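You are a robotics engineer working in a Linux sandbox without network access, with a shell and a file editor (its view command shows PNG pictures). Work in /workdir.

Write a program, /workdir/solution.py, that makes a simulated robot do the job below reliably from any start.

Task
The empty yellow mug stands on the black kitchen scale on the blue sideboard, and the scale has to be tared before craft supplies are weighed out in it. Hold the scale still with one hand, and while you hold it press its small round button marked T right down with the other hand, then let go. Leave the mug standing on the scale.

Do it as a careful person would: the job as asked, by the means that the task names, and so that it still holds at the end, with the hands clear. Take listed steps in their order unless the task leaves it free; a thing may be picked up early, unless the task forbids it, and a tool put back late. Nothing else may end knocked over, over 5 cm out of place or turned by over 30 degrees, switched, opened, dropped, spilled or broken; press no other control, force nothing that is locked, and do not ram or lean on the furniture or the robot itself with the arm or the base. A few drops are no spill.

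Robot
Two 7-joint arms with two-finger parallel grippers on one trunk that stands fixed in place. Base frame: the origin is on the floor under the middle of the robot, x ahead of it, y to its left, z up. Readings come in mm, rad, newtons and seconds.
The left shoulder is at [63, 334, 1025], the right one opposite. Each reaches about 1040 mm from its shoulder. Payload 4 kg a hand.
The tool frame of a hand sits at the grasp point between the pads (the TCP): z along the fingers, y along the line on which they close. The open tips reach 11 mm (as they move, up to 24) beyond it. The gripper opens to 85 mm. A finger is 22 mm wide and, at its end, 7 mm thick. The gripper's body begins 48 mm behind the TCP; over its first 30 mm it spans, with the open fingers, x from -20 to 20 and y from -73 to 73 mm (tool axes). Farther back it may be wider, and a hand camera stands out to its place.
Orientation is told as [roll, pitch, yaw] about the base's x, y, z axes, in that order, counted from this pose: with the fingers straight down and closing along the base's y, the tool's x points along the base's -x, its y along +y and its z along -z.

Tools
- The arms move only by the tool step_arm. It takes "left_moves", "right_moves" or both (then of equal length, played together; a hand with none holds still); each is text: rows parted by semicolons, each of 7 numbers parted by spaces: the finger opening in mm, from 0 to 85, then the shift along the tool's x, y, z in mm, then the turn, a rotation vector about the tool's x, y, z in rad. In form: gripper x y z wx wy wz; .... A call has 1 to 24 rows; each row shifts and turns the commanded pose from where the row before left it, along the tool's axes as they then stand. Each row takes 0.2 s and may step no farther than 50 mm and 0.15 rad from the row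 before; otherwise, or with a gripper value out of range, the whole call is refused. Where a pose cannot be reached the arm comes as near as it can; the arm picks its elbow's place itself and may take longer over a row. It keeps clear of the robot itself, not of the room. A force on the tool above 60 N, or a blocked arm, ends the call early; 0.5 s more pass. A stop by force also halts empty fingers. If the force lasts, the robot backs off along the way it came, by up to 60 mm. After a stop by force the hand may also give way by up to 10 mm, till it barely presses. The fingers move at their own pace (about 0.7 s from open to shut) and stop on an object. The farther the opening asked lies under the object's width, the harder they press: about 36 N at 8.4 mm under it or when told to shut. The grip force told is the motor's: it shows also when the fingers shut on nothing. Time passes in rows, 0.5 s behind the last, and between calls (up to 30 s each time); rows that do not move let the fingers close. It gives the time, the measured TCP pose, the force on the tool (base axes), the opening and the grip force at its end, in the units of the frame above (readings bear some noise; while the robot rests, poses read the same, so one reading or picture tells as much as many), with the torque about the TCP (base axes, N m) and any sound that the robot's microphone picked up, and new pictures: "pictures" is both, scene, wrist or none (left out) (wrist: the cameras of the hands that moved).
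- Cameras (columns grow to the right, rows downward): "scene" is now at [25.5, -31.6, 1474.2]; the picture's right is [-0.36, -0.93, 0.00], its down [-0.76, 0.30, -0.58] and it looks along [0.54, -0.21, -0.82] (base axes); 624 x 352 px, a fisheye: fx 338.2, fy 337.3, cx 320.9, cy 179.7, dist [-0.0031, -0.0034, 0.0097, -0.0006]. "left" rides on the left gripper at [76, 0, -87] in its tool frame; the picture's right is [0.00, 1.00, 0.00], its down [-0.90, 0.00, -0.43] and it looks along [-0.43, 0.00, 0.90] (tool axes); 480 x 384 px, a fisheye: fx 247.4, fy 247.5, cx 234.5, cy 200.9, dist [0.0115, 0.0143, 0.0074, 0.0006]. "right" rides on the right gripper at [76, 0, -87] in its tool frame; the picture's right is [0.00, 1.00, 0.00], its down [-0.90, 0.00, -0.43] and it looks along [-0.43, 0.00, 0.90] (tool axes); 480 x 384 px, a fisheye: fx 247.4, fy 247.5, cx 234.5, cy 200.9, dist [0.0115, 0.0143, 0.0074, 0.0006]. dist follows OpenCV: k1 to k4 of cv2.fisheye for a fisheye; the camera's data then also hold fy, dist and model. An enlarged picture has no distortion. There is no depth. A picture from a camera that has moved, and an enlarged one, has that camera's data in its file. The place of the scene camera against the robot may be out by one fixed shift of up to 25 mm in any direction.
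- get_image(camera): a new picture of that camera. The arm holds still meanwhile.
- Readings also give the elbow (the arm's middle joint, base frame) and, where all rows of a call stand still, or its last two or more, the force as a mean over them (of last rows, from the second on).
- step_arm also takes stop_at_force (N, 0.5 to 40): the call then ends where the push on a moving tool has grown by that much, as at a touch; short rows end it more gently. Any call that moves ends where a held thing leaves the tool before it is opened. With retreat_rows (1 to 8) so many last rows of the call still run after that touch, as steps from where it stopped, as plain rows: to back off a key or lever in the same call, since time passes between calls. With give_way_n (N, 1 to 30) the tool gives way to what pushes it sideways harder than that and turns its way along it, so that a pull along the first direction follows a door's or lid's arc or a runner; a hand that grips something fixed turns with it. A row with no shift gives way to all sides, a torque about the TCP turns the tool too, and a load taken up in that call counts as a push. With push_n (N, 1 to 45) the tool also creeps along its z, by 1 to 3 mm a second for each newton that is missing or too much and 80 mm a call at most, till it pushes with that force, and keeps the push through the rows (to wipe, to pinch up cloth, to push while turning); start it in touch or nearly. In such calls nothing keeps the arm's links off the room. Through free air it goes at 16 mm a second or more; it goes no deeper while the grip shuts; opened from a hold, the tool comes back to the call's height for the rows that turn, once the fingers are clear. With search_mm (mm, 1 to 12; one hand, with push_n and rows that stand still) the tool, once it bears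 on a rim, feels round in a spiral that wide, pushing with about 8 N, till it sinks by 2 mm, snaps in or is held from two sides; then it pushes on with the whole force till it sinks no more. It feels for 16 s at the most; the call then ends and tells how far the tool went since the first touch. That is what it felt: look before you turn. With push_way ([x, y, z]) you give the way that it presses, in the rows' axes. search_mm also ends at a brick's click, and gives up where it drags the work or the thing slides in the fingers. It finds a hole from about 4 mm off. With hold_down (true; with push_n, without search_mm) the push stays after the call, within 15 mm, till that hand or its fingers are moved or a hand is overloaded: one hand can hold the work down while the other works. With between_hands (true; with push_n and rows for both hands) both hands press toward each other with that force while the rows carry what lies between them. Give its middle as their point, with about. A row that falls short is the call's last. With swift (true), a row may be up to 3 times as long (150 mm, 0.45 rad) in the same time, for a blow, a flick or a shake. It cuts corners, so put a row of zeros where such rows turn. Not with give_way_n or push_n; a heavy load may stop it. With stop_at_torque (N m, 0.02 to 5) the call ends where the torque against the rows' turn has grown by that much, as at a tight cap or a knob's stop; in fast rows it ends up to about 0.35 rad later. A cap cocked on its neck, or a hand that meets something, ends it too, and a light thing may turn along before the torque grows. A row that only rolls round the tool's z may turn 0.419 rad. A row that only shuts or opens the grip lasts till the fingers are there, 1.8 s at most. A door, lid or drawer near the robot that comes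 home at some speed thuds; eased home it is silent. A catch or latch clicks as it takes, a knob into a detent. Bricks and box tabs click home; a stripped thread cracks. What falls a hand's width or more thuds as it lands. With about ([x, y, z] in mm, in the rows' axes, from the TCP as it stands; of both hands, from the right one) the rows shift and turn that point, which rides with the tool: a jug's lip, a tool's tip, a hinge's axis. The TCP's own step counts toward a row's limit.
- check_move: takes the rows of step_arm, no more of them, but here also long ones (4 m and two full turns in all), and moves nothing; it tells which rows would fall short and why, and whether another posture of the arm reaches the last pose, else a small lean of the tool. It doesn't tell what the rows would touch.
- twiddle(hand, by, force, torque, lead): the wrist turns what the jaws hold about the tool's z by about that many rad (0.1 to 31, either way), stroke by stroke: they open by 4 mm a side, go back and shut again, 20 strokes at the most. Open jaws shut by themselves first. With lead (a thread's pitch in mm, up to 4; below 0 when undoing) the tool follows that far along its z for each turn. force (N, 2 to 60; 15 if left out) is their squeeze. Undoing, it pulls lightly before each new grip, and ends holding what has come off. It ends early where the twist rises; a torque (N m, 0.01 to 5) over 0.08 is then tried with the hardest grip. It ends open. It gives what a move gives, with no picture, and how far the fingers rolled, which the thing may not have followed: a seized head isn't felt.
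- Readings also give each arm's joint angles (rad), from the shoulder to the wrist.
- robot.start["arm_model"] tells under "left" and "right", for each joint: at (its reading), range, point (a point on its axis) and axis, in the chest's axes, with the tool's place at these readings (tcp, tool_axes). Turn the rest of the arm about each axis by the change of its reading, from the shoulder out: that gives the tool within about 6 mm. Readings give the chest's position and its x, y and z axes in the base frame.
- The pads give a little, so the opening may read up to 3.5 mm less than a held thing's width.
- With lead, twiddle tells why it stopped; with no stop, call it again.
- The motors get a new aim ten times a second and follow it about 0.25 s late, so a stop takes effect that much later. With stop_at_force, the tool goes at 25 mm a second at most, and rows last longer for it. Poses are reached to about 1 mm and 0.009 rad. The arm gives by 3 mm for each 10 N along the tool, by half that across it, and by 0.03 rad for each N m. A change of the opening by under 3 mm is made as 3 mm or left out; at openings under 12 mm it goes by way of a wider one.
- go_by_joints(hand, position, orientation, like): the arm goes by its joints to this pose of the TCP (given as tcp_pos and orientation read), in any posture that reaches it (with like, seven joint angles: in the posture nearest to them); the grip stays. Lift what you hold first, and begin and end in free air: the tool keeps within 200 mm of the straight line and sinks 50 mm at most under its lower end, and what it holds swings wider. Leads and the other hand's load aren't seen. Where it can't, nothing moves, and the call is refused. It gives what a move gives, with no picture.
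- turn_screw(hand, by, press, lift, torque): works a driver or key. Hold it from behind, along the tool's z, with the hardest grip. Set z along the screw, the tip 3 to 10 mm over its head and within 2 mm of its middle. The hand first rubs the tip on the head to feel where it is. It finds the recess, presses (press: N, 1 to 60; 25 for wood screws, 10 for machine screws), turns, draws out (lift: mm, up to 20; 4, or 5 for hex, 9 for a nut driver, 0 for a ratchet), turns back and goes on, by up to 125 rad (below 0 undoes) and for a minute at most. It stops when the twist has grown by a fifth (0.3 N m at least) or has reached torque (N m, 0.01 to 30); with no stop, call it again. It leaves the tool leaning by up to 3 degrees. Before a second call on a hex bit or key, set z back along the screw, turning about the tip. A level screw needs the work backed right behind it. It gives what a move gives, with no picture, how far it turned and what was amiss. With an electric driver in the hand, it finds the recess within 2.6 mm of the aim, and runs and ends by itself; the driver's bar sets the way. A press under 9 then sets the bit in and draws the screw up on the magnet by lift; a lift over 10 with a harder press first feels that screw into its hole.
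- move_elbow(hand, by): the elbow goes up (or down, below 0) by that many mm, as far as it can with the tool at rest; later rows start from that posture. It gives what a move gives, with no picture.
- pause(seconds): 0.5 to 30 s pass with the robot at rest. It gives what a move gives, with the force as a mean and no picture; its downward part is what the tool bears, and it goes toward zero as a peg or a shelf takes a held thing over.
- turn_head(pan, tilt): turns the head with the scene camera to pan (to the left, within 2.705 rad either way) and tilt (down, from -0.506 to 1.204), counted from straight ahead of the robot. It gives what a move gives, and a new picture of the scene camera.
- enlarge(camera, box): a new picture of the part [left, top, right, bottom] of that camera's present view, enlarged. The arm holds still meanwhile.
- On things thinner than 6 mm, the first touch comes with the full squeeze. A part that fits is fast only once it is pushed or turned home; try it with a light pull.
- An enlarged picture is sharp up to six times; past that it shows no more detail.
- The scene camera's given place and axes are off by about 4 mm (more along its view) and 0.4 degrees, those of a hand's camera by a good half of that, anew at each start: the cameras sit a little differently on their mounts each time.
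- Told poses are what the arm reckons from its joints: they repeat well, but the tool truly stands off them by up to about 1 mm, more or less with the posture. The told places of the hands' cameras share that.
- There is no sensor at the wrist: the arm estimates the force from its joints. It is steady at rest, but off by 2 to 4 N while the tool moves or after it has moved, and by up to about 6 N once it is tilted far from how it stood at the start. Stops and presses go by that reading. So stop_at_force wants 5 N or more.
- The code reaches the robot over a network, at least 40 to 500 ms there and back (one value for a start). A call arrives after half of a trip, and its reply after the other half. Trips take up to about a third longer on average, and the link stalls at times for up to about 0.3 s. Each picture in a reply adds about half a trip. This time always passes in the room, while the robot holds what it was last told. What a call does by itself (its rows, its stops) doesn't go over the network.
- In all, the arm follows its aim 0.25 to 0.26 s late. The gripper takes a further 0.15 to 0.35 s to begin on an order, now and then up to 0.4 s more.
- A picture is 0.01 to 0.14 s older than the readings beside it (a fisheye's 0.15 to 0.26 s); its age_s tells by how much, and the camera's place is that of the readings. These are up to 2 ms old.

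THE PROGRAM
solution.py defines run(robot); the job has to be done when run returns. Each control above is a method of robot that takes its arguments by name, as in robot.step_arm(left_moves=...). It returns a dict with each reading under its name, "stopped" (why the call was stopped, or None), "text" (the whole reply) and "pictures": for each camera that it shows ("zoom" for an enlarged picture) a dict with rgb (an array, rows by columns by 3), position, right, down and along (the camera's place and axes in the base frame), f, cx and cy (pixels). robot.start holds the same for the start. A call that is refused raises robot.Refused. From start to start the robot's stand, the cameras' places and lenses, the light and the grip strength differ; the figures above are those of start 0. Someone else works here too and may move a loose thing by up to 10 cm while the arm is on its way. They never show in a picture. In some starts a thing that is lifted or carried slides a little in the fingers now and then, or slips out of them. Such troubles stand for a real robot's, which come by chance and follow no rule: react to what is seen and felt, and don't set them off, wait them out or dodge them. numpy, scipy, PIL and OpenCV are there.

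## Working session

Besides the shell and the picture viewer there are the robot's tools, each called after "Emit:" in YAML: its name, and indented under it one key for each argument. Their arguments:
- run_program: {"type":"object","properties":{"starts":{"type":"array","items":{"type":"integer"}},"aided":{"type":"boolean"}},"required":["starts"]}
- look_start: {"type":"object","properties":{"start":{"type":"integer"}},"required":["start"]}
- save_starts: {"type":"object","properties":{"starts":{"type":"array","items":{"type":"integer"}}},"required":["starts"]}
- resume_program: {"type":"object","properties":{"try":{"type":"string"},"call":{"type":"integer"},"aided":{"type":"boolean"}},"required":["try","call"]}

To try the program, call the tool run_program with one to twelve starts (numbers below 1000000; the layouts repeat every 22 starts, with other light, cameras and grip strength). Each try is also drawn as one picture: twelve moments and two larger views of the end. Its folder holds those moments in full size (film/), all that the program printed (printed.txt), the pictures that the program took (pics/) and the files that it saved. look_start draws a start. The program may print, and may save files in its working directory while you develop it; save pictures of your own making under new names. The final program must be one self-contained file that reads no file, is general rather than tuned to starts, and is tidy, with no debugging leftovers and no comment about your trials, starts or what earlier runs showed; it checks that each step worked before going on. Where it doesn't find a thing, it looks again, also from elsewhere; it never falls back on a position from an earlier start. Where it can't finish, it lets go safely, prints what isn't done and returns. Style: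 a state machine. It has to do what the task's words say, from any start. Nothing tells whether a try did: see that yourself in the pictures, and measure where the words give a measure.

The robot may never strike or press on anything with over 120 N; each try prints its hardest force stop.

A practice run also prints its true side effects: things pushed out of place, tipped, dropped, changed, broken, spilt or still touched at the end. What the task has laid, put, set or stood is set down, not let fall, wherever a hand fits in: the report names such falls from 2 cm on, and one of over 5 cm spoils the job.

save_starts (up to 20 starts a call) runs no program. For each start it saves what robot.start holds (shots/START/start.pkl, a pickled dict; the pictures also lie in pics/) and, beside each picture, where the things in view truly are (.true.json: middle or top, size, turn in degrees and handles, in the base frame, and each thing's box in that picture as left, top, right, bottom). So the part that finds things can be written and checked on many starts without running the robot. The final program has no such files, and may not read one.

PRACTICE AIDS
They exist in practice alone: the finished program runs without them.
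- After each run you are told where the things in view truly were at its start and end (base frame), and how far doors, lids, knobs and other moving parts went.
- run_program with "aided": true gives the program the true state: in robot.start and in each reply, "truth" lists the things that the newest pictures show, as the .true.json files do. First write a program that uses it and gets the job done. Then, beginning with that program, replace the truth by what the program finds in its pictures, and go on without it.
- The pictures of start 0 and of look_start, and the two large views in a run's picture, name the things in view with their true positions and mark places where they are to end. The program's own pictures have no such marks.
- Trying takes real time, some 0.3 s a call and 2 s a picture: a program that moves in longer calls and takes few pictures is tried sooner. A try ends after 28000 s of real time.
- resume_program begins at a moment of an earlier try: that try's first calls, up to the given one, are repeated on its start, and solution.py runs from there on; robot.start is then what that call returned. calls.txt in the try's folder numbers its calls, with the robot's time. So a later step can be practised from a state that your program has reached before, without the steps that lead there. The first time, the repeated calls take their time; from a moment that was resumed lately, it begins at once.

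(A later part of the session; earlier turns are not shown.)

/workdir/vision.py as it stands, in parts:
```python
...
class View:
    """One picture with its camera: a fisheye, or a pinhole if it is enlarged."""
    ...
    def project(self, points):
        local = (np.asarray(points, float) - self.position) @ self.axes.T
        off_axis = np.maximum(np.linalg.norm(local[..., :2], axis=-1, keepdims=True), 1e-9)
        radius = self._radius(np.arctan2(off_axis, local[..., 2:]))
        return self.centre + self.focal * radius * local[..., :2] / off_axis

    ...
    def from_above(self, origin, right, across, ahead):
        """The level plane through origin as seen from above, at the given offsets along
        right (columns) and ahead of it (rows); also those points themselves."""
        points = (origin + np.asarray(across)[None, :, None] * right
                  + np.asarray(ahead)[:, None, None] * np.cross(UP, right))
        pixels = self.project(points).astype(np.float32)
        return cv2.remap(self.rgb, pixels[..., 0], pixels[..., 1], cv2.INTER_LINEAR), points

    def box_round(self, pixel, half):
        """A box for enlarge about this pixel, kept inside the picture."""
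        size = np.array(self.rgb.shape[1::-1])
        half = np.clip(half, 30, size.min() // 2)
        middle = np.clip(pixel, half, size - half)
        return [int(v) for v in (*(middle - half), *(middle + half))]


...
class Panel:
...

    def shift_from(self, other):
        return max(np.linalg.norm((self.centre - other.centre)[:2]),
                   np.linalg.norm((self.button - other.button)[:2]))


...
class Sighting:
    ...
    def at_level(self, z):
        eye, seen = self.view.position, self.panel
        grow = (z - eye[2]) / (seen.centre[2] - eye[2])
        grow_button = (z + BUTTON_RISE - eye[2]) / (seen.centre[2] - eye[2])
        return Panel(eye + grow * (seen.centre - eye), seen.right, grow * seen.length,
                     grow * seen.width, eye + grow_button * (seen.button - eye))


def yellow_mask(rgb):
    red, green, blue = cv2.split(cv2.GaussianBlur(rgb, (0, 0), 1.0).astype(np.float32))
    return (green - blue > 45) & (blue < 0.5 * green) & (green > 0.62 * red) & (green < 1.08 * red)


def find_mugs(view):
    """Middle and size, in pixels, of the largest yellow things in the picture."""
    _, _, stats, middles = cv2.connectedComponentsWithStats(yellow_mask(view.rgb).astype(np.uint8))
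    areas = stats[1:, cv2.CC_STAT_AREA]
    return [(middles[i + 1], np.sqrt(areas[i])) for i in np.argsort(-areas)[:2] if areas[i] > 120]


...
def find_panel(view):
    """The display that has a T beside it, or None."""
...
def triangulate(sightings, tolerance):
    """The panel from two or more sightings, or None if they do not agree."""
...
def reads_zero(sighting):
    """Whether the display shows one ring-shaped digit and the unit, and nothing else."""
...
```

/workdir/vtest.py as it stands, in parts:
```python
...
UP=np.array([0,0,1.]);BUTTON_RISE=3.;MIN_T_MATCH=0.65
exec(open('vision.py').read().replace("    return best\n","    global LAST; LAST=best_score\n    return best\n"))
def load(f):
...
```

```bash
cd /workdir; cat > head.py <<'E'
"""Tare the kitchen scale: the left hand holds it down while the right presses its T button.

The yellow mug leads the cameras to the scale. Its display and the T beside it are
triangulated from the hand cameras, and its height is then felt by the holding hand.
Lengths are in mm, angles in rad and forces in N, all in the robot's base frame.
"""

import enum
from dataclasses import dataclass

import cv2
import numpy as np
from scipy.spatial.transform import Rotation

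UP = np.array([0.0, 0.0, 1.0])
HANDS = ("left", "right")
FINGERS_DOWN = np.diag([-1.0, 1.0, -1.0])   # tool axes at orientation [0, 0, 0]

# The hands lean apart so that both fit over the scale. TIP is where the shut
# fingers then touch, in the tool's axes.
LEAN = {"left": -0.30, "right": 0.25}
TIP = {"left": np.array([0.0, 6.0, 23.0]), "right": np.array([0.0, -5.0, 23.0])}

VIEW_HEIGHT = 150.0     # of the fingertips over the scale: well above the mug
HOVER_HEIGHT = 50.0
NEAR_HEIGHT = 15.0
BUTTON_RISE = 3.0       # of the button over the scale's top
HOLD_FORCE = 12.0
PRESS_FORCE = 10.0
TOUCH_FORCE = 6.0
GUARD_FORCE = 10.0
MIN_T_MATCH = 0.7
MAX_PRESSES = 3
MAX_SETBACKS = 6

# Places to look from when the scale is not found: head pan and tilt, and the hands'
# distance ahead, their middle to the left, and their height.
VANTAGES = (
    (0.0, 0.85, 480.0, 0.0, 1160.0),
    (0.0, 0.70, 580.0, 0.0, 1220.0),
    (0.5, 0.85, 480.0, 220.0, 1160.0),
    (-0.5, 0.85, 480.0, -220.0, 1160.0),
)
VANTAGE_SPREAD = 170.0


E
cat > spot.py <<'E'


def mug_cover(views, panel):
    """Points of the scale's level that the mug stands on or hides, as offsets to the
    right and ahead of the display."""
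    across, ahead = np.arange(-200.0, 200.0, 2.0), np.arange(-60.0, 220.0, 2.0)
    covered = np.zeros((len(ahead), len(across)), bool)
    for view in views:
        patch, _ = view.from_above(panel.centre, panel.right, across, ahead)
        covered |= cv2.erode(yellow_mask(patch).astype(np.uint8), np.ones((3, 3))) > 0
    rows, cols = np.nonzero(covered)
    return np.stack([across[cols], ahead[rows]], axis=1)


def hand_fits(hand, offset, cover):
    """Whether the leaning hand, with its tip at this offset, stays off the mug."""
    outward = (cover[:, 0] - offset[0]) * np.sign(LEAN[hand])
    ahead = cover[:, 1] - offset[1]
    return not np.any((outward > -50) & (outward < 95) & (ahead < 28))


def is_bare_top(view, panel, offset):
    """Whether the fingertips' patch there has the colour of the top round the display."""
    def colours(across, ahead):
        patch, _ = view.from_above(panel.centre, panel.right, across, ahead)
        red, green, blue = cv2.split(cv2.blur(patch, (3, 3)).astype(np.float32))
        return (blue - red) / (red + green + blue + 30), green

    span = np.linspace(-1, 1, 15)
    top_tint, top_green = colours(span * panel.length / 2, span * 2 - panel.width / 2 - 5)
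    _, display_green = colours(span * panel.length / 2, span * panel.width / 2)
    tint, green = colours(offset[0] + span * 9, offset[1] + span * 11)
    alike = ((tint < np.median(top_tint) + 0.08)
             & (green < (np.median(top_green) + np.median(display_green)) / 2))
    return alike.mean() > 0.85


def choose_hold(views, panel, cover):
    """A free spot on the scale's front strip, across the display from the button."""
    across, ahead = panel.offset_of(panel.button)
    for outward, forward in ((5, 0), (0, 0), (5, -8), (0, -8), (-8, 0), (-8, -8)):
        offset = np.array([-across - outward, ahead + forward])
        if hand_fits("left", offset, cover) and any(is_bare_top(v, panel, offset) for v in views):
            return offset
    return None
E
cat > body.py <<'E'


# ---------------------------------------------------------------- the robot

class Setback(Exception):
    """A step did not work out."""


def hand_pose(hand, tip, panel):
    """TCP and tool axes that put the leaning hand's fingertips at tip, square to the scale."""
    yaw = np.arctan2(panel.ahead[1], panel.ahead[0])
    axes = Rotation.from_euler("xyz", [LEAN[hand], 0.0, yaw]).as_matrix() @ FINGERS_DOWN
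    return tip - axes @ TIP[hand], axes


class Body:
    """The robot's controls, with its latest readings."""

    def __init__(self, robot):
        self.robot = robot
        self.readings = robot.start

    def pose(self, hand):
        turn = Rotation.from_euler("xyz", self.readings[f"{hand}_orientation"])
        return np.array(self.readings[f"{hand}_tcp_pos"], float), turn.as_matrix() @ FINGERS_DOWN

    def tip(self, hand):
        position, axes = self.pose(hand)
        return position + axes @ TIP[hand]

    def support(self, hand):
        """The upward force on the hand."""
        return self.readings.get(f"{hand}_mean force", self.readings[f"{hand}_ft_force"])[2]

    def heard_click(self):
        return any(line.startswith("heard") and "click" in line
                   for line in self.readings["text"].splitlines())

    def travel(self, goals, opening=0.0, stride=40.0, **options):
        """Move hands straight to their (TCP, axes) goals. Tells why it stopped, or None."""
        legs, count = {}, 1
        for hand, (position, axes) in goals.items():
            here, facing = self.pose(hand)
            shift = facing.T @ (position - here)
            turn = Rotation.from_matrix(facing.T @ axes).as_rotvec()
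            legs[hand] = shift, turn
            count = max(count, int(np.ceil(max(np.linalg.norm(shift) / stride,
                                               np.linalg.norm(turn) / 0.12))))
        for first in range(0, count, 24):
            moves = {}
            for hand, (shift, turn) in legs.items():
                steps = [Rotation.from_rotvec(-turn * i / count).apply(shift / count)
                         for i in range(first, min(first + 24, count))]
                moves[f"{hand}_moves"] = "; ".join(
                    " ".join(f"{v:.4f}" for v in (opening, *step, *turn / count)) for step in steps)
            self.readings = self.robot.step_arm(**moves, **options)
            if self.readings["stopped"]:
                return self.readings["stopped"]
        return None

    def reach(self, goals, **options):
        """Travel through free air and make sure of having arrived."""
        for _ in range(2):
            stopped = self.travel(goals, **options)
            if stopped:
                raise Setback(f"a move was stopped ({stopped})")
            if all(np.linalg.norm(self.pose(hand)[0] - position) < 3.0
                   and np.linalg.norm(self.pose(hand)[1] - axes) < 0.05
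                   for hand, (position, axes) in goals.items()):
                return
        raise Setback("a hand did not reach its place")

    def shut_fingers(self):
        still = "0 0 0 0 0 0 0"
        self.readings = self.robot.step_arm(left_moves=still, right_moves=still)
        if any(self.readings[f"{hand}_finger_gap"] > 3.0 for hand in HANDS):
            self.pause(1.0)
        if any(self.readings[f"{hand}_finger_gap"] > 3.0 for hand in HANDS):
            raise Setback("the fingers did not shut")

    def push_down(self, hand, force, rows, **options):
        way = self.pose(hand)[1].T @ -UP
        self.readings = self.robot.step_arm(
            **{f"{hand}_moves": "; ".join(["0 0 0 0 0 0 0"] * rows)},
            push_n=force, push_way=[float(v) for v in way], **options)

    def lift(self, hand, height):
        """Raise the hand straight up until its fingertips are at this height."""
        position, axes = self.pose(hand)
        rise = height - self.tip(hand)[2]
        if rise > 5.0:
            self.travel({hand: (position + rise * UP, axes)})

    def pause(self, seconds):
        self.readings = self.robot.pause(seconds=seconds)

    def turn_head(self, pan, tilt):
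        self.readings = self.robot.turn_head(pan=pan, tilt=tilt)

    def look(self, camera):
        return View(self.robot.get_image(camera=camera)["pictures"][camera])

    def enlarge(self, camera, box):
        return View(self.robot.enlarge(camera=camera, box=box)["pictures"]["zoom"])


# ---------------------------------------------------------------- the job

class State(enum.Enum):
    SURVEY = enum.auto()
    ALIGN = enum.auto()
    CLOSE_IN = enum.auto()
    HOLD = enum.auto()
    AIM = enum.auto()
    PRESS = enum.auto()
    READ = enum.auto()
    LET_GO = enum.auto()
    CONFIRM = enum.auto()
    RECOVER = enum.auto()
    WITHDRAW = enum.auto()
    END = enum.auto()


class TareJob:
    """One method for each state; each returns the next state or raises Setback."""

    def __init__(self, robot):
        self.robot = robot
        self.body = Body(robot)
        self.home = {hand: self.body.pose(hand) for hand in HANDS}
        self.panel = None           # the latest measurement of the scale
        self.hold_offset = None     # of the holding spot from the display
        self.mug_offset = None      # of the mug from the display, before the scale is touched
        self.presses = 0
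        self.setbacks = 0
        self.undone = "the scale has not been tared"

    def run(self):
        state = State.SURVEY
        while state is not State.END:
            try:
                state = getattr(self, state.name.lower())()
            except (Setback, self.robot.Refused) as trouble:
                print(f"{state.name}: {trouble}")
                self.setbacks += 1
                state = State.END if state is State.WITHDRAW else self.after_setback()
        print(f"Not done: {self.undone}." if self.undone else
              "Done: the scale reads 0 g with the mug on it, and the hands are clear.")

    def after_setback(self):
        return State.RECOVER if self.setbacks <= MAX_SETBACKS else State.WITHDRAW

    # ---- looking

    def sight(self, camera, view, expected=None):
        """The panel in an enlarged picture: where it is expected, else round the mug."""
        boxes = [view.box_round(middle, 2.6 * size) for middle, size in find_mugs(view)]
        if expected is not None:
            half = 110.0 * view.focal[0] / np.linalg.norm(expected.centre - view.position)
            boxes.insert(0, view.box_round(view.project(expected.centre), half))
        for box in boxes:
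            sighting = find_panel(self.body.enlarge(camera, box))
            if sighting:
                return sighting
        return find_panel(view)

    def measure(self):
        """The panel from both hand cameras, with their whole views and sightings."""
        views = [self.body.look(hand) for hand in HANDS]
        sightings = [self.sight(hand, view, self.panel) for hand, view in zip(HANDS, views)]
        panel = triangulate(sightings, tolerance=8.0) if all(sightings) else None
        if panel is None:
            raise Setback("the hand cameras do not agree on the display and the T button")
        return panel, views, sightings

    def sight_from_right(self):
        sighting = self.sight("right", self.body.look("right"), self.panel)
        if sighting is None:
            raise Setback("the display and the T button are out of sight")
        return sighting

    # ---- moving

    def over(self, hand, height):
        """The goal of a hand whose fingertips are this high over its spot on the scale."""
        spot = self.panel.button if hand == "right" else self.panel.point_at(self.hold_offset)
        return hand_pose(hand, spot + height * UP, self.panel)

    def check_hold(self):
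        if (self.body.support("left") < HOLD_FORCE / 2
                or abs(self.body.tip("left")[2] - self.panel.centre[2]) > 4.0):
            raise Setback("the left hand is not holding the scale")

    def lift_clear(self):
        """Off the button first, then off the scale."""
        if self.panel is not None:
            for hand in ("right", "left"):
                self.body.lift(hand, self.panel.centre[2] + VIEW_HEIGHT)

    # ---- states

    def survey(self):
        """Find the scale roughly; if it is not seen, look from other places."""
        self.body.shut_fingers()
        vantages = ((None,) if self.setbacks == 0 else ()) + VANTAGES
        for vantage in vantages:
            if vantage:
                pan, tilt, x, y, z = vantage
                self.body.reach({"left": (np.array([x, y + VANTAGE_SPREAD, z]), FINGERS_DOWN),
                                 "right": (np.array([x, y - VANTAGE_SPREAD, z]), FINGERS_DOWN)})
                self.body.turn_head(pan, tilt)
            sightings = []
            for camera in (*HANDS, "scene"):
                sighting = self.sight(camera, self.body.look(camera))
                sightings += [sighting] if sighting else []
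                panel = triangulate(sightings, tolerance=25.0)
                if panel:
                    self.panel = panel
                    self.hold_offset = panel.offset_of(panel.button) * [-1, 1]
                    return State.ALIGN
        print("SURVEY: the scale with its T button is nowhere to be seen")
        return State.WITHDRAW

    def align(self):
        """Bring both hands high over the scale, measure it and choose where to hold it."""
        for _ in range(4):
            self.body.reach({hand: self.over(hand, VIEW_HEIGHT) for hand in HANDS})
            earlier = self.panel
            self.panel, views, _ = self.measure()
            if self.panel.shift_from(earlier) < 15 and abs(self.panel.centre[2] - earlier.centre[2]) < 25:
                break
        else:
            raise Setback("the scale does not stay in its place")
        cover = mug_cover(views, self.panel)
        if len(cover) == 0:
            raise Setback("the mug is not seen on the scale")
        hold = choose_hold(views, self.panel, cover)
        if hold is None or not hand_fits("right", self.panel.offset_of(self.panel.button), cover):
            raise Setback("there is no room for the hands beside the mug")
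        self.hold_offset, self.mug_offset = hold, cover.mean(axis=0)
        return State.CLOSE_IN

    def close_in(self):
        """Go down beside the mug and make sure that nothing has moved meanwhile."""
        self.body.reach({hand: self.over(hand, HOVER_HEIGHT) for hand in HANDS},
                        stop_at_force=GUARD_FORCE)
        earlier = self.panel
        panel, views, _ = self.measure()
        if panel.shift_from(earlier) > 10 or abs(panel.centre[2] - earlier.centre[2]) > 12:
            raise Setback("the scale has moved")
        self.panel = panel
        cover = mug_cover(views, panel)
        if not (hand_fits("left", self.hold_offset, cover)
                and hand_fits("right", panel.offset_of(panel.button), cover)):
            raise Setback("the mug is in the way")
        return State.HOLD

    def hold(self):
        """Feel for the scale's top with the left fingertips and keep it pressed down."""
        self.body.reach({"left": self.over("left", NEAR_HEIGHT)}, stop_at_force=GUARD_FORCE)
        touched = self.body.travel({"left": self.over("left", -NEAR_HEIGHT)},
                                   stride=2.5, stop_at_force=TOUCH_FORCE)
        if not touched:
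            raise Setback("the left hand did not meet the scale")
        self.body.push_down("left", HOLD_FORCE, rows=6, hold_down=True)
        rise = self.body.tip("left")[2] - self.panel.centre[2]
        if abs(rise) > 11:
            raise Setback("the left hand stands on something other than the scale's top")
        self.panel.centre[2] += rise
        self.check_hold()
        self.presses = 0
        return State.AIM

    def aim(self):
        """Take the button's place afresh, now that the scale is held and its height known."""
        panel = self.sight_from_right().at_level(self.panel.centre[2])
        if panel.shift_from(self.panel) > 12:
            raise Setback("the scale has moved")
        self.panel = panel
        self.body.reach({"right": self.over("right", 8.0)}, stop_at_force=GUARD_FORCE)
        self.check_hold()
        return State.PRESS

    def press(self):
        """Push the button down to its stop, dwell there, and come off it."""
        self.presses += 1
        self.body.travel({"right": self.over("right", -8.0)}, stride=2.0, stop_at_force=TOUCH_FORCE)
        clicked = self.body.heard_click()
        self.body.push_down("right", PRESS_FORCE, rows=8)
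        clicked = clicked or self.body.heard_click()
        bottomed = (self.body.support("right") > 0.6 * PRESS_FORCE
                    and self.body.tip("right")[2] < self.panel.button[2] + 1.5)
        self.check_hold()
        self.body.reach({"right": self.over("right", HOVER_HEIGHT)})
        if clicked and bottomed:
            return State.READ
        return self.press_again("the button did not click down to its stop")

    def press_again(self, reason):
        if self.presses >= MAX_PRESSES:
            raise Setback(reason)
        print(f"{reason}; pressing again")
        return State.AIM

    def read(self):
        """Keep holding until the display has gone to zero."""
        for _ in range(3):
            self.body.pause(1.0)
            if reads_zero(self.sight_from_right()):
                self.undone = "the scale went to 0 g, but could not be checked after letting go"
                return State.LET_GO
        return self.press_again("the display does not read 0 g")

    def let_go(self):
        self.body.lift("left", self.panel.centre[2] + HOVER_HEIGHT)
        self.body.reach({hand: self.over(hand, VIEW_HEIGHT) for hand in HANDS})
        return State.CONFIRM

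    def confirm(self):
        """With the hands off, the display must still read zero and the mug be in its place."""
        panel, views, sightings = self.measure()
        if not any(reads_zero(sighting) for sighting in sightings):
            self.undone = "the scale did not stay at 0 g"
            raise Setback(self.undone)
        cover = mug_cover(views, panel)
        if len(cover) and np.linalg.norm(cover.mean(axis=0) - self.mug_offset) < 25:
            self.undone = None
        else:
            self.undone = "the scale reads 0 g, but the mug no longer stands as it did"
        return State.WITHDRAW

    def recover(self):
        """Let go and rise, so as to look for the scale anew."""
        self.lift_clear()
        return State.SURVEY

    def withdraw(self):
        self.lift_clear()
        self.body.reach(self.home, opening=85.0)
        return State.END


def run(robot):
    TareJob(robot).run()
E
python3 - <<'E'
s=open('vision.py').read()
s=s.replace('''    def shift_from(self, other):''','''    def offset_of(self, point):
        return np.array([(point - self.centre) @ self.right, (point - self.centre) @ self.ahead])

    def point_at(self, offset):
        return self.centre + offset[0] * self.right + offset[1] * self.ahead

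    def shift_from(self, other):''')
open('vision.py','w').write(s)
E
cat head.py vision.py spot.py body.py > solution.py; python3 -c "import solution"; cp solution.py clean.py
cat > dbg.py <<'E'


class Spy:
    def __init__(self, robot):
        self.r = robot; self.start = robot.start; self.Refused = robot.Refused
        self.log = open("log.txt", "w")
    def __getattr__(self, name):
        def call(**k):
            r = getattr(self.r, name)(**k)
            opt = {a: b for a, b in k.items() if not a.endswith("moves") and a != "push_way"}
            line = f"{name} {[a for a in k if a.endswith('moves')]} {opt}"
            if "left_tcp_pos" in r:
                line += f" t={r['time']} L{r['left_tcp_pos']} {r['left_ft_force']} R{r['right_tcp_pos']} {r['right_ft_force']} hold={r.get('left_still pressing with')} {'STOP' if r['stopped'] else ''} {[l for l in r['text'].splitlines() if l.startswith('heard')]}"
            if "truth" in r: line += str([t.get("now") for t in r["truth"] if "button" in t["name"]])
            self.log.write(line + "\n"); self.log.flush()
            return r
        return call


def run(robot):
    TareJob(Spy(robot)).run()
E
cat dbg.py >> solution.py
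```

```text
(no output)
```

Emit:
run_program:
  starts: [1,5,13]

```text
start 1: the program ran to its end; ended at 34 s after 35 calls; force stops 0; side effects: none; picture: runs/006_start1/film.png
truly, at the start (base frame, mm): kitchen scale middle [668.0, 70.0, 829.0], turned -90.0 degrees; kitchen scale tare button middle [582.0, 15.0, 839.0], slid to -0.0 (shut 0.0, open 2.0); thread spool middle [598.0, 220.0, 841.0], turned 90.0 degrees
truly, at the end (base frame, mm): kitchen scale middle [668.0, 70.0, 829.0], turned -90.0 degrees; kitchen scale tare button middle [582.0, 15.0, 839.0], slid to -0.0 (shut 0.0, open 2.0); thread spool middle [598.0, 220.0, 841.0], turned 90.0 degrees
truly, parts that move: kitchen scale tare button slides from 0 (shut) to 2 (open) mm: -0 at the start, -0 to 2 on the way, -0 at the end; dial turns from 0 (shut) to 355 (open) degrees: 0 at the start, 0 to 0 on the way, 0 at the end; top craft sideboard drawer slides from 0 (shut) to 368 (open) mm: 0 at the start, 0 to 0 on the way, 0 at the end
Done: the scale reads 0 g with the mug on it, and the hands are clear.

start 5: the program ran to its end; ended at 32 s after 34 calls; force stops 0; side effects: none; picture: runs/006_start5/film.png
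truly, at the start (base frame, mm): kitchen scale middle [668.0, 20.0, 829.0], turned -90.0 degrees; kitchen scale tare button middle [582.0, -35.0, 839.0], slid to -0.0 (shut 0.0, open 2.0); thread spool middle [598.0, 170.0, 841.0], turned 90.0 degrees; thread spool middle [598.0, 270.0, 841.0], turned 90.0 degrees; thread spool middle [633.0, 220.0, 841.0], turned 90.0 degrees
truly, at the end (base frame, mm): kitchen scale middle [668.0, 20.0, 829.0], turned -90.0 degrees; kitchen scale tare button middle [582.0, -35.0, 839.0], slid to -0.0 (shut 0.0, open 2.0); thread spool middle [598.0, 170.0, 841.0], turned 90.0 degrees; thread spool middle [598.0, 270.0, 841.0], turned 90.0 degrees; thread spool middle [633.0, 220.0, 841.0], turned 90.0 degrees
truly, parts that move: kitchen scale tare button slides from 0 (shut) to 2 (open) mm: -0 at the start, -0 to 2 on the way, -0 at the end; dial turns from 0 (shut) to 355 (open) degrees: 0 at the start, 0 to 0 on the way, 0 at the end; top craft sideboard drawer slides from 0 (shut) to 368 (open) mm: 0 at the start, 0 to 0 on the way, 0 at the end
Done: the scale reads 0 g with the mug on it, and the hands are clear.

start 13: the program ran to its end; ended at 31 s after 35 calls; force stops 0; side effects: none; picture: runs/006_start13/film.png
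truly, at the start (base frame, mm): kitchen scale middle [668.0, 70.0, 829.0], turned -90.0 degrees; kitchen scale tare button middle [582.0, 15.0, 839.0], slid to -0.0 (shut 0.0, open 2.0); mug middle [686.0, 88.0, 885.0], turned 90.0 degrees
truly, at the end (base frame, mm): kitchen scale middle [668.0, 70.0, 829.0], turned -90.0 degrees; kitchen scale tare button middle [582.0, 15.0, 839.0], slid to -0.0 (shut 0.0, open 2.0); mug middle [686.0, 88.0, 885.0], turned 90.0 degrees
truly, parts that move: kitchen scale tare button slides from 0 (shut) to 2 (open) mm: -0 at the start, -0 to 2 on the way, -0 at the end; dial turns from 0 (shut) to 355 (open) degrees: 0 at the start, 0 to 0 on the way, 0 at the end; top craft sideboard drawer slides from 0 (shut) to 368 (open) mm: 0 at the start, 0 to 0 on the way, 0 at the end
Done: the scale reads 0 g with the mug on it, and the hands are clear.
```

```bash
cd /workdir; cut -c1-260 runs/006_start1/log.txt
```

```text
step_arm ['left_moves', 'right_moves'] {} t=1.8 L[344.5, 151.5, 1193.0] [0.2, 0.2, -0.1] R[354.6, -125.6, 1169.2] [0.0, 0.1, 0.0] hold=None  []
get_image [] {'camera': 'left'}
enlarge [] {'camera': 'left', 'box': [144, 226, 244, 326]}
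get_image [] {'camera': 'right'}
enlarge [] {'camera': 'right', 'box': [265, 220, 385, 341]}
step_arm ['left_moves', 'right_moves'] {} t=5.0 L[582.8, 126.1, 1011.7] [-0.9, -0.7, 1.2] R[583.0, 14.3, 1014.9] [0.7, -0.8, -2.5] hold=None  []
get_image [] {'camera': 'left'}
get_image [] {'camera': 'right'}
enlarge [] {'camera': 'left', 'box': [134, 62, 329, 257]}
enlarge [] {'camera': 'right', 'box': [147, 62, 340, 255]}
step_arm ['left_moves', 'right_moves'] {'stop_at_force': 10.0} t=10.2 L[582.9, 130.8, 911.6] [0.3, -0.9, 1.1] R[582.4, 15.9, 913.5] [-1.0, -0.8, 2.2] hold=None  []
get_image [] {'camera': 'left'}
get_image [] {'camera': 'right'}
enlarge [] {'camera': 'left', 'box': [47, 53, 329, 334]}
enlarge [] {'camera': 'right', 'box': [137, 53, 418, 334]}
step_arm ['left_moves'] {'stop_at_force': 10.0} t=12.9 L[583.8, 131.2, 876.2] [0.2, -1.2, -0.4] R[582.5, 16.0, 914.1] [-0.1, -0.7, 1.7] hold=None  []
step_arm ['left_moves'] {'stop_at_force': 6.0} t=15.1 L[583.6, 130.9, 861.9] [1.7, 1.0, 3.2] R[582.4, 16.0, 914.1] [-0.2, -0.7, 1.7] hold=None STOP []
step_arm ['left_moves'] {'push_n': 12.0, 'hold_down': True} t=16.8 L[583.6, 130.8, 861.8] [-1.6, 2.5, 12.6] R[582.2, 16.0, 914.3] [-0.1, -0.7, 1.6] hold=12  []
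get_image [] {'camera': 'right'}
enlarge [] {'camera': 'right', 'box': [136, 53, 417, 334]}
step_arm ['right_moves'] {'stop_at_force': 10.0} t=19.6 L[583.6, 130.8, 861.8] [-1.7, 2.9, 12.9] R[582.4, 15.0, 871.9] [0.2, 0.0, 0.5] hold=12  []
step_arm ['right_moves'] {'stop_at_force': 6.0} t=21.9 L[583.6, 130.8, 861.8] [-1.5, 2.6, 12.5] R[583.0, 15.5, 862.8] [1.5, 0.8, 0.6] hold=12 STOP ['heard: click']
step_arm ['right_moves'] {'push_n': 10.0} t=24.1 L[583.6, 130.8, 861.8] [-1.0, 2.8, 12.0] R[582.7, 15.1, 862.2] [-1.4, -2.6, 10.4] hold=12  []
step_arm ['right_moves'] {} t=25.1 L[583.7, 130.8, 861.8] [-1.4, 2.7, 12.3] R[582.9, 15.9, 907.1] [-0.5, -1.1, -2.6] hold=12  []
step_arm ['right_moves'] {} t=25.9 L[583.6, 130.8, 861.8] [-1.7, 2.7, 12.5] R[582.1, 15.2, 915.1] [0.8, -1.2, -2.6] hold=12  []
pause [] {'seconds': 1.0} t=27.5 L[583.7, 130.8, 861.8] [-1.6, 2.8, 12.5] R[582.1, 15.4, 915.1] [0.4, -0.1, -3.1] hold=12  []
get_image [] {'camera': 'right'}
enlarge [] {'camera': 'right', 'box': [136, 54, 416, 334]}
step_arm ['left_moves'] {} t=28.8 L[583.6, 131.2, 907.1] [-0.4, 0.2, 0.3] R[582.3, 15.3, 915.0] [0.1, 0.5, -1.9] hold=None  []
step_arm ['left_moves', 'right_moves'] {} t=30.7 L[583.8, 129.9, 1011.3] [2.7, -0.5, 0.8] R[583.7, 15.2, 1013.6] [-0.4, -2.5, -1.5] hold=None  []
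get_image [] {'camera': 'left'}
get_image [] {'camera': 'right'}
enlarge [] {'camera': 'left', 'box': [131, 62, 326, 257]}
enlarge [] {'camera': 'right', 'box': [146, 61, 339, 255]}
step_arm ['left_moves', 'right_moves'] {} t=33.8 L[343.8, 151.7, 1193.1] [0.9, 0.9, 1.0] R[353.4, -126.4, 1168.5] [1.1, 0.2, -1.6] hold=None  []
```

View /workdir/runs/006_start1/film.png

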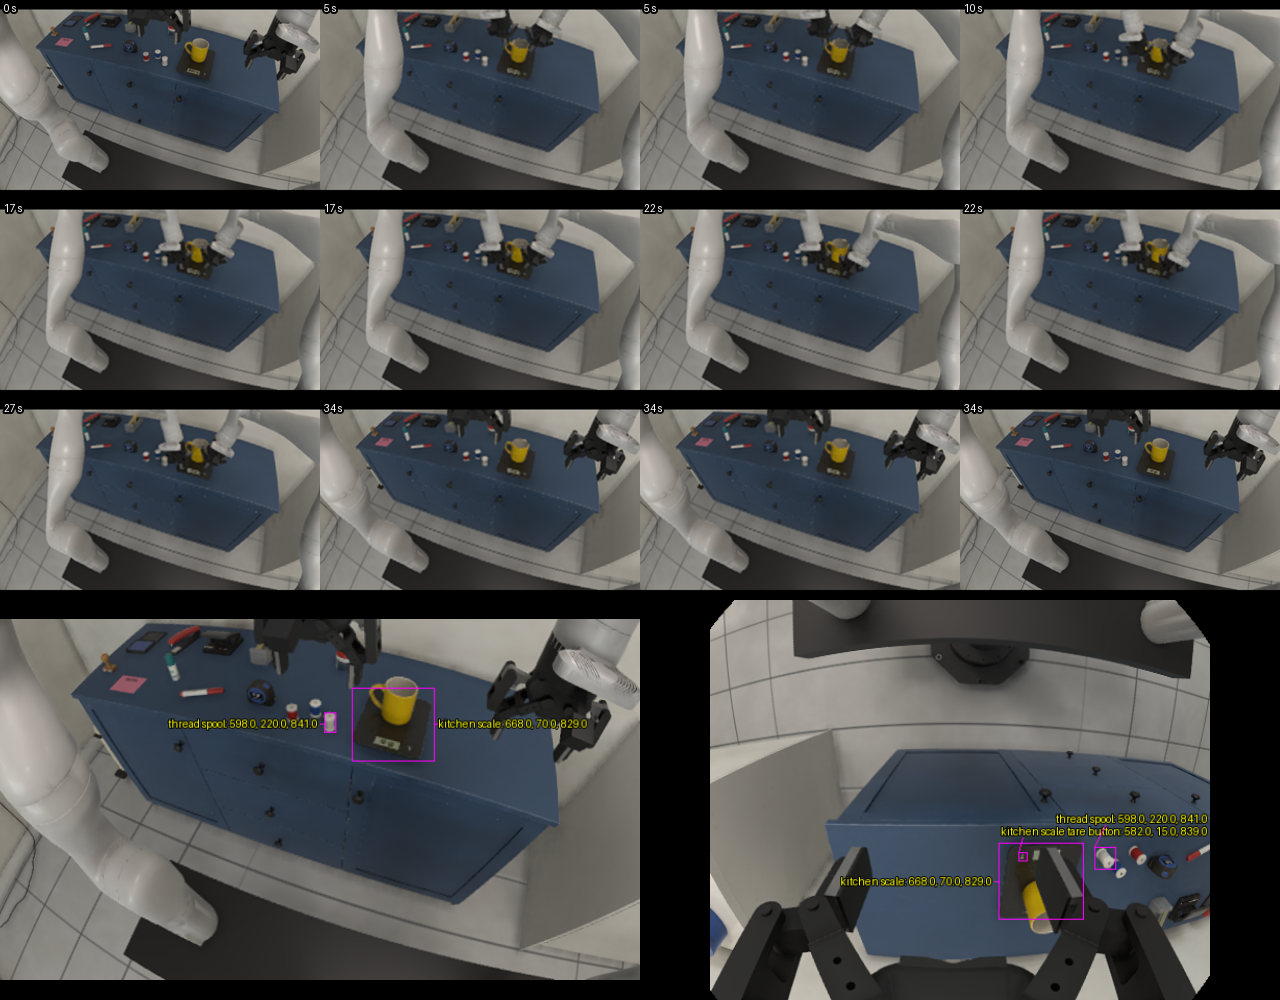

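```bash
cd /workdir; python3 - <<'E'
s=open('body.py').read()
old=s[s.index('            sightings = []\n            for camera in (*HANDS, "scene"):'):s.index('        print("SURVEY: the scale')]
new='''            sightings = [self.sight(camera, self.body.look(camera)) for camera in (*HANDS, "scene")]
            sightings = [sighting for sighting in sightings if sighting]
            panel = triangulate(sightings, tolerance=35.0)
            if panel:
                # The hand cameras come first in the list and are the more exact.
                self.panel = triangulate(sightings[:2], tolerance=35.0) or panel
                self.hold_offset = self.panel.offset_of(self.panel.button) * [-1, 1]
                return State.ALIGN
'''
s=s.replace(old,new)
s=s.replace('self.over("left", -NEAR_HEIGHT)}','self.over("left", -20.0)}').replace('abs(rise) > 11','abs(rise) > 14').replace('panel.shift_from(self.panel) > 12','panel.shift_from(self.panel) > 15')
open('body.py','w').write(s)
E
cat head.py vision.py spot.py body.py > clean.py; cat clean.py dbg.py > solution.py; python3 -c "import solution"
```

```text
(no output)
```

Emit:
run_program:
  starts: [14,15,16,17,18,19,20,21,22,23,24,25]

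```text
start 14: the program ran to its end; ended at 33 s after 36 calls; force stops 0; side effects: none; picture: runs/007_start14/film.png
truly, at the start (base frame, mm): kitchen scale middle [668.0, 20.0, 829.0], turned -90.0 degrees; kitchen scale tare button middle [582.0, -35.0, 839.0], slid to -0.0 (shut 0.0, open 2.0); thread spool middle [598.0, 170.0, 841.0], turned 90.0 degrees; thread spool middle [598.0, 270.0, 841.0], turned 90.0 degrees; thread spool middle [633.0, 220.0, 841.0], turned 90.0 degrees; mug middle [686.0, 38.0, 885.0], turned 90.0 degrees
truly, at the end (base frame, mm): kitchen scale middle [668.0, 20.0, 829.0], turned -90.0 degrees; kitchen scale tare button middle [582.0, -35.0, 839.0], slid to -0.0 (shut 0.0, open 2.0); thread spool middle [598.0, 170.0, 841.0], turned 90.0 degrees; thread spool middle [598.0, 270.0, 841.0], turned 90.0 degrees; thread spool middle [633.0, 220.0, 841.0], turned 90.0 degrees; mug middle [686.0, 38.0, 885.0], turned 90.0 degrees
truly, parts that move: kitchen scale tare button slides from 0 (shut) to 2 (open) mm: -0 at the start, -0 to 2 on the way, -0 at the end; dial turns from 0 (shut) to 355 (open) degrees: 0 at the start, 0 to 0 on the way, 0 at the end; top craft sideboard drawer slides from 0 (shut) to 368 (open) mm: 0 at the start, 0 to 0 on the way, 0 at the end
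Done: the scale reads 0 g with the mug on it, and the hands are clear.

start 15: the program ran to its end; ended at 36 s after 37 calls; force stops 0; side effects: none; picture: runs/007_start15/film.png
truly, at the start (base frame, mm): kitchen scale middle [668.0, 70.0, 829.0], turned -90.0 degrees; kitchen scale tare button middle [582.0, 15.0, 839.0], slid to -0.0 (shut 0.0, open 2.0)
truly, at the end (base frame, mm): kitchen scale middle [668.0, 70.0, 829.0], turned -90.0 degrees; kitchen scale tare button middle [582.0, 15.0, 839.0], slid to -0.0 (shut 0.0, open 2.0)
truly, parts that move: kitchen scale tare button slides from 0 (shut) to 2 (open) mm: -0 at the start, -0 to 2 on the way, -0 at the end; dial turns from 0 (shut) to 355 (open) degrees: 0 at the start, 0 to 0 on the way, 0 at the end; top craft sideboard drawer slides from 0 (shut) to 368 (open) mm: 0 at the start, 0 to 0 on the way, 0 at the end
Done: the scale reads 0 g with the mug on it, and the hands are clear.

start 16: the program ran to its end; ended at 36 s after 37 calls; force stops 0; side effects: none; picture: runs/007_start16/film.png
truly, at the start (base frame, mm): kitchen scale middle [668.0, 20.0, 829.0], turned -90.0 degrees; kitchen scale tare button middle [582.0, -35.0, 839.0], slid to -0.0 (shut 0.0, open 2.0); thread spool middle [598.0, 170.0, 841.0], turned 90.0 degrees; thread spool middle [598.0, 270.0, 841.0], turned 90.0 degrees
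truly, at the end (base frame, mm): kitchen scale middle [668.0, 20.0, 829.0], turned -90.0 degrees; kitchen scale tare button middle [582.0, -35.0, 839.0], slid to -0.0 (shut 0.0, open 2.0); thread spool middle [598.0, 170.0, 841.0], turned 90.0 degrees; thread spool middle [598.0, 270.0, 841.0], turned 90.0 degrees
truly, parts that move: kitchen scale tare button slides from 0 (shut) to 2 (open) mm: -0 at the start, -0 to 2 on the way, -0 at the end; dial turns from 0 (shut) to 355 (open) degrees: 0 at the start, 0 to 0 on the way, 0 at the end; top craft sideboard drawer slides from 0 (shut) to 368 (open) mm: 0 at the start, 0 to 0 on the way, 0 at the end
Done: the scale reads 0 g with the mug on it, and the hands are clear.

start 17: the program ran to its end; ended at 36 s after 36 calls; force stops 0; side effects: none; picture: runs/007_start17/film.png
truly, at the start (base frame, mm): kitchen scale middle [668.0, 20.0, 829.0], turned -90.0 degrees; kitchen scale tare button middle [582.0, -35.0, 839.0], slid to -0.0 (shut 0.0, open 2.0); mug middle [686.0, 38.0, 885.0], turned 90.0 degrees; thread spool middle [598.0, 170.0, 841.0], turned 90.0 degrees; thread spool middle [598.0, 270.0, 841.0], turned 90.0 degrees
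truly, at the end (base frame, mm): kitchen scale middle [668.0, 20.0, 829.0], turned -90.0 degrees; kitchen scale tare button middle [582.0, -35.0, 839.0], slid to -0.0 (shut 0.0, open 2.0); mug middle [686.0, 38.0, 885.0], turned 90.0 degrees; thread spool middle [598.0, 170.0, 841.0], turned 90.0 degrees; thread spool middle [598.0, 270.0, 841.0], turned 90.0 degrees
truly, parts that move: kitchen scale tare button slides from 0 (shut) to 2 (open) mm: -0 at the start, -0 to 2 on the way, -0 at the end; dial turns from 0 (shut) to 355 (open) degrees: 0 at the start, 0 to 0 on the way, 0 at the end; top craft sideboard drawer slides from 0 (shut) to 368 (open) mm: 0 at the start, 0 to 0 on the way, 0 at the end
Done: the scale reads 0 g with the mug on it, and the hands are clear.

start 18: the program ran to its end; ended at 47 s after 37 calls; force stops 0; side effects: none; picture: runs/007_start18/film.png
truly, at the start (base frame, mm): kitchen scale middle [668.0, 20.0, 829.0], turned -90.0 degrees; kitchen scale tare button middle [582.0, -35.0, 839.0], slid to -0.0 (shut 0.0, open 2.0); thread spool middle [598.0, 170.0, 841.0], turned 90.0 degrees; thread spool middle [598.0, 270.0, 841.0], turned 90.0 degrees
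truly, at the end (base frame, mm): kitchen scale middle [668.0, 20.0, 829.0], turned -90.0 degrees; kitchen scale tare button middle [582.0, -35.0, 839.0], slid to -0.0 (shut 0.0, open 2.0); thread spool middle [598.0, 170.0, 841.0], turned 90.0 degrees; thread spool middle [598.0, 270.0, 841.0], turned 90.0 degrees
truly, parts that move: kitchen scale tare button slides from 0 (shut) to 2 (open) mm: -0 at the start, -0 to 2 on the way, -0 at the end; dial turns from 0 (shut) to 355 (open) degrees: 0 at the start, 0 to 0 on the way, 0 at the end; top craft sideboard drawer slides from 0 (shut) to 368 (open) mm: 0 at the start, 0 to 0 on the way, 0 at the end
Done: the scale reads 0 g with the mug on it, and the hands are clear.

start 19: the program ran to its end; ended at 33 s after 37 calls; force stops 0; side effects: none; picture: runs/007_start19/film.png
truly, at the start (base frame, mm): kitchen scale middle [668.0, 20.0, 829.0], turned -90.0 degrees; kitchen scale tare button middle [582.0, -35.0, 839.0], slid to -0.0 (shut 0.0, open 2.0); mug middle [686.0, 38.0, 885.0], turned 90.0 degrees; thread spool middle [598.0, 170.0, 841.0], turned 90.0 degrees
truly, at the end (base frame, mm): kitchen scale middle [668.0, 20.0, 829.0], turned -90.0 degrees; kitchen scale tare button middle [582.0, -35.0, 839.0], slid to -0.0 (shut 0.0, open 2.0); mug middle [686.0, 38.0, 885.0], turned 90.0 degrees; thread spool middle [598.0, 170.0, 841.0], turned 90.0 degrees
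truly, parts that move: kitchen scale tare button slides from 0 (shut) to 2 (open) mm: -0 at the start, -0 to 2 on the way, -0 at the end; dial turns from 0 (shut) to 355 (open) degrees: 0 at the start, 0 to 0 on the way, 0 at the end; top craft sideboard drawer slides from 0 (shut) to 368 (open) mm: 0 at the start, 0 to 0 on the way, 0 at the end
Done: the scale reads 0 g with the mug on it, and the hands are clear.

start 20: the program ran to its end; ended at 40 s after 37 calls; force stops 0; side effects: none; picture: runs/007_start20/film.png
truly, at the start (base frame, mm): kitchen scale middle [668.0, 20.0, 829.0], turned -90.0 degrees; kitchen scale tare button middle [582.0, -35.0, 839.0], slid to -0.0 (shut 0.0, open 2.0); thread spool middle [598.0, 170.0, 841.0], turned 90.0 degrees; thread spool middle [598.0, 270.0, 841.0], turned 90.0 degrees; thread spool middle [633.0, 220.0, 841.0], turned 90.0 degrees; tape measure middle [638.0, 380.0, 853.0], turned -90.0 degrees; mug middle [686.0, 38.0, 885.0], turned 90.0 degrees
truly, at the end (base frame, mm): kitchen scale middle [668.0, 20.0, 829.0], turned -90.0 degrees; kitchen scale tare button middle [582.0, -35.0, 839.0], slid to -0.0 (shut 0.0, open 2.0); thread spool middle [598.0, 170.0, 841.0], turned 90.0 degrees; thread spool middle [598.0, 270.0, 841.0], turned 90.0 degrees; thread spool middle [633.0, 220.0, 841.0], turned 90.0 degrees; tape measure middle [638.0, 380.0, 853.0], turned -90.0 degrees; mug middle [686.0, 38.0, 885.0], turned 90.0 degrees
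truly, parts that move: kitchen scale tare button slides from 0 (shut) to 2 (open) mm: -0 at the start, -0 to 2 on the way, -0 at the end; dial turns from 0 (shut) to 355 (open) degrees: 0 at the start, 0 to 0 on the way, 0 at the end; top craft sideboard drawer slides from 0 (shut) to 368 (open) mm: 0 at the start, 0 to 0 on the way, 0 at the end
Done: the scale reads 0 g with the mug on it, and the hands are clear.

start 21: the program ran to its end; ended at 39 s after 37 calls; force stops 0; side effects: none; picture: runs/007_start21/film.png
truly, at the start (base frame, mm): kitchen scale middle [668.0, 20.0, 829.0], turned -90.0 degrees; kitchen scale tare button middle [582.0, -35.0, 839.0], slid to -0.0 (shut 0.0, open 2.0); thread spool middle [598.0, 170.0, 841.0], turned 90.0 degrees; thread spool middle [598.0, 270.0, 841.0], turned 90.0 degrees; thread spool middle [633.0, 220.0, 841.0], turned 90.0 degrees; mug middle [686.0, 38.0, 885.0], turned 90.0 degrees; tape measure middle [638.0, 380.0, 853.0], turned -90.0 degrees
truly, at the end (base frame, mm): kitchen scale middle [668.0, 20.0, 829.0], turned -90.0 degrees; kitchen scale tare button middle [582.0, -35.0, 839.0], slid to -0.0 (shut 0.0, open 2.0); thread spool middle [598.0, 170.0, 841.0], turned 90.0 degrees; thread spool middle [598.0, 270.0, 841.0], turned 90.0 degrees; thread spool middle [633.0, 220.0, 841.0], turned 90.0 degrees; mug middle [686.0, 38.0, 885.0], turned 90.0 degrees; tape measure middle [638.0, 380.0, 853.0], turned -90.0 degrees
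truly, parts that move: kitchen scale tare button slides from 0 (shut) to 2 (open) mm: -0 at the start, -0 to 2 on the way, -0 at the end; dial turns from 0 (shut) to 355 (open) degrees: 0 at the start, 0 to 0 on the way, 0 at the end; top craft sideboard drawer slides from 0 (shut) to 368 (open) mm: 0 at the start, 0 to 0 on the way, 0 at the end
Done: the scale reads 0 g with the mug on it, and the hands are clear.

start 22: the program ran to its end; ended at 38 s after 36 calls; force stops 0; side effects: none; picture: runs/007_start22/film.png
truly, at the start (base frame, mm): kitchen scale middle [668.0, -30.0, 829.0], turned -90.0 degrees; kitchen scale tare button middle [582.0, -85.0, 839.0], slid to -0.0 (shut 0.0, open 2.0); thread spool middle [598.0, 120.0, 841.0], turned 90.0 degrees; thread spool middle [598.0, 220.0, 841.0], turned 90.0 degrees; thread spool middle [633.0, 170.0, 841.0], turned 90.0 degrees; mug middle [686.0, -12.0, 885.0], turned 90.0 degrees
truly, at the end (base frame, mm): kitchen scale middle [668.0, -30.0, 829.0], turned -90.0 degrees; kitchen scale tare button middle [582.0, -85.0, 839.0], slid to -0.0 (shut 0.0, open 2.0); thread spool middle [598.0, 120.0, 841.0], turned 90.0 degrees; thread spool middle [598.0, 220.0, 841.0], turned 90.0 degrees; thread spool middle [633.0, 170.0, 841.0], turned 90.0 degrees; mug middle [686.0, -12.0, 885.0], turned 90.0 degrees
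truly, parts that move: kitchen scale tare button slides from 0 (shut) to 2 (open) mm: -0 at the start, -0 to 2 on the way, -0 at the end; dial turns from 0 (shut) to 355 (open) degrees: 0 at the start, 0 to 0 on the way, 0 at the end; top craft sideboard drawer slides from 0 (shut) to 368 (open) mm: 0 at the start, 0 to 0 on the way, 0 at the end
Done: the scale reads 0 g with the mug on it, and the hands are clear.

start 23: the program ran to its end; ended at 43 s after 37 calls; force stops 0; side effects: none; picture: runs/007_start23/film.png
truly, at the start (base frame, mm): kitchen scale middle [668.0, 70.0, 829.0], turned -90.0 degrees; kitchen scale tare button middle [582.0, 15.0, 839.0], slid to -0.0 (shut 0.0, open 2.0); mug middle [686.0, 88.0, 885.0], turned 90.0 degrees; thread spool middle [598.0, 220.0, 841.0], turned 90.0 degrees
truly, at the end (base frame, mm): kitchen scale middle [668.0, 70.0, 829.0], turned -90.0 degrees; kitchen scale tare button middle [582.0, 15.0, 839.0], slid to -0.0 (shut 0.0, open 2.0); mug middle [686.0, 88.0, 885.0], turned 90.0 degrees; thread spool middle [598.0, 220.0, 841.0], turned 90.0 degrees
truly, parts that move: kitchen scale tare button slides from 0 (shut) to 2 (open) mm: -0 at the start, -0 to 2 on the way, -0 at the end; dial turns from 0 (shut) to 355 (open) degrees: 0 at the start, 0 to 0 on the way, 0 at the end; top craft sideboard drawer slides from 0 (shut) to 368 (open) mm: 0 at the start, 0 to 0 on the way, 0 at the end
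Done: the scale reads 0 g with the mug on it, and the hands are clear.

start 24: the program ran to its end; ended at 51 s after 36 calls; force stops 0; side effects: none; picture: runs/007_start24/film.png
truly, at the start (base frame, mm): kitchen scale middle [668.0, 20.0, 829.0], turned -90.0 degrees; kitchen scale tare button middle [582.0, -35.0, 839.0], slid to -0.0 (shut 0.0, open 2.0); thread spool middle [598.0, 170.0, 841.0], turned 90.0 degrees; mug middle [686.0, 38.0, 885.0], turned 90.0 degrees; thread spool middle [598.0, 270.0, 841.0], turned 90.0 degrees
truly, at the end (base frame, mm): kitchen scale middle [668.0, 20.0, 829.0], turned -90.0 degrees; kitchen scale tare button middle [582.0, -35.0, 839.0], slid to -0.0 (shut 0.0, open 2.0); thread spool middle [598.0, 170.0, 841.0], turned 90.0 degrees; mug middle [686.0, 38.0, 885.0], turned 90.0 degrees; thread spool middle [598.0, 270.0, 841.0], turned 90.0 degrees
truly, parts that move: kitchen scale tare button slides from 0 (shut) to 2 (open) mm: -0 at the start, -0 to 2 on the way, -0 at the end; dial turns from 0 (shut) to 355 (open) degrees: 0 at the start, 0 to 0 on the way, 0 at the end; top craft sideboard drawer slides from 0 (shut) to 368 (open) mm: 0 at the start, 0 to 0 on the way, 0 at the end
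Done: the scale reads 0 g with the mug on it, and the hands are clear.

start 25: the program ran to its end; ended at 47 s after 37 calls; force stops 0; side effects: none; picture: runs/007_start25/film.png
truly, at the start (base frame, mm): kitchen scale middle [668.0, -30.0, 829.0], turned -90.0 degrees; kitchen scale tare button middle [582.0, -85.0, 839.0], slid to -0.0 (shut 0.0, open 2.0); thread spool middle [598.0, 120.0, 841.0], turned 90.0 degrees; thread spool middle [598.0, 220.0, 841.0], turned 90.0 degrees
truly, at the end (base frame, mm): kitchen scale middle [668.0, -30.0, 829.0], turned -90.0 degrees; kitchen scale tare button middle [582.0, -85.0, 839.0], slid to -0.0 (shut 0.0, open 2.0); thread spool middle [598.0, 120.0, 841.0], turned 90.0 degrees; thread spool middle [598.0, 220.0, 841.0], turned 90.0 degrees
truly, parts that move: kitchen scale tare button slides from 0 (shut) to 2 (open) mm: -0 at the start, -0 to 2 on the way, -0 at the end; dial turns from 0 (shut) to 355 (open) degrees: 0 at the start, 0 to 0 on the way, 0 at the end; top craft sideboard drawer slides from 0 (shut) to 368 (open) mm: 0 at the start, 0 to 0 on the way, 0 at the end
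Done: the scale reads 0 g with the mug on it, and the hands are clear.
```

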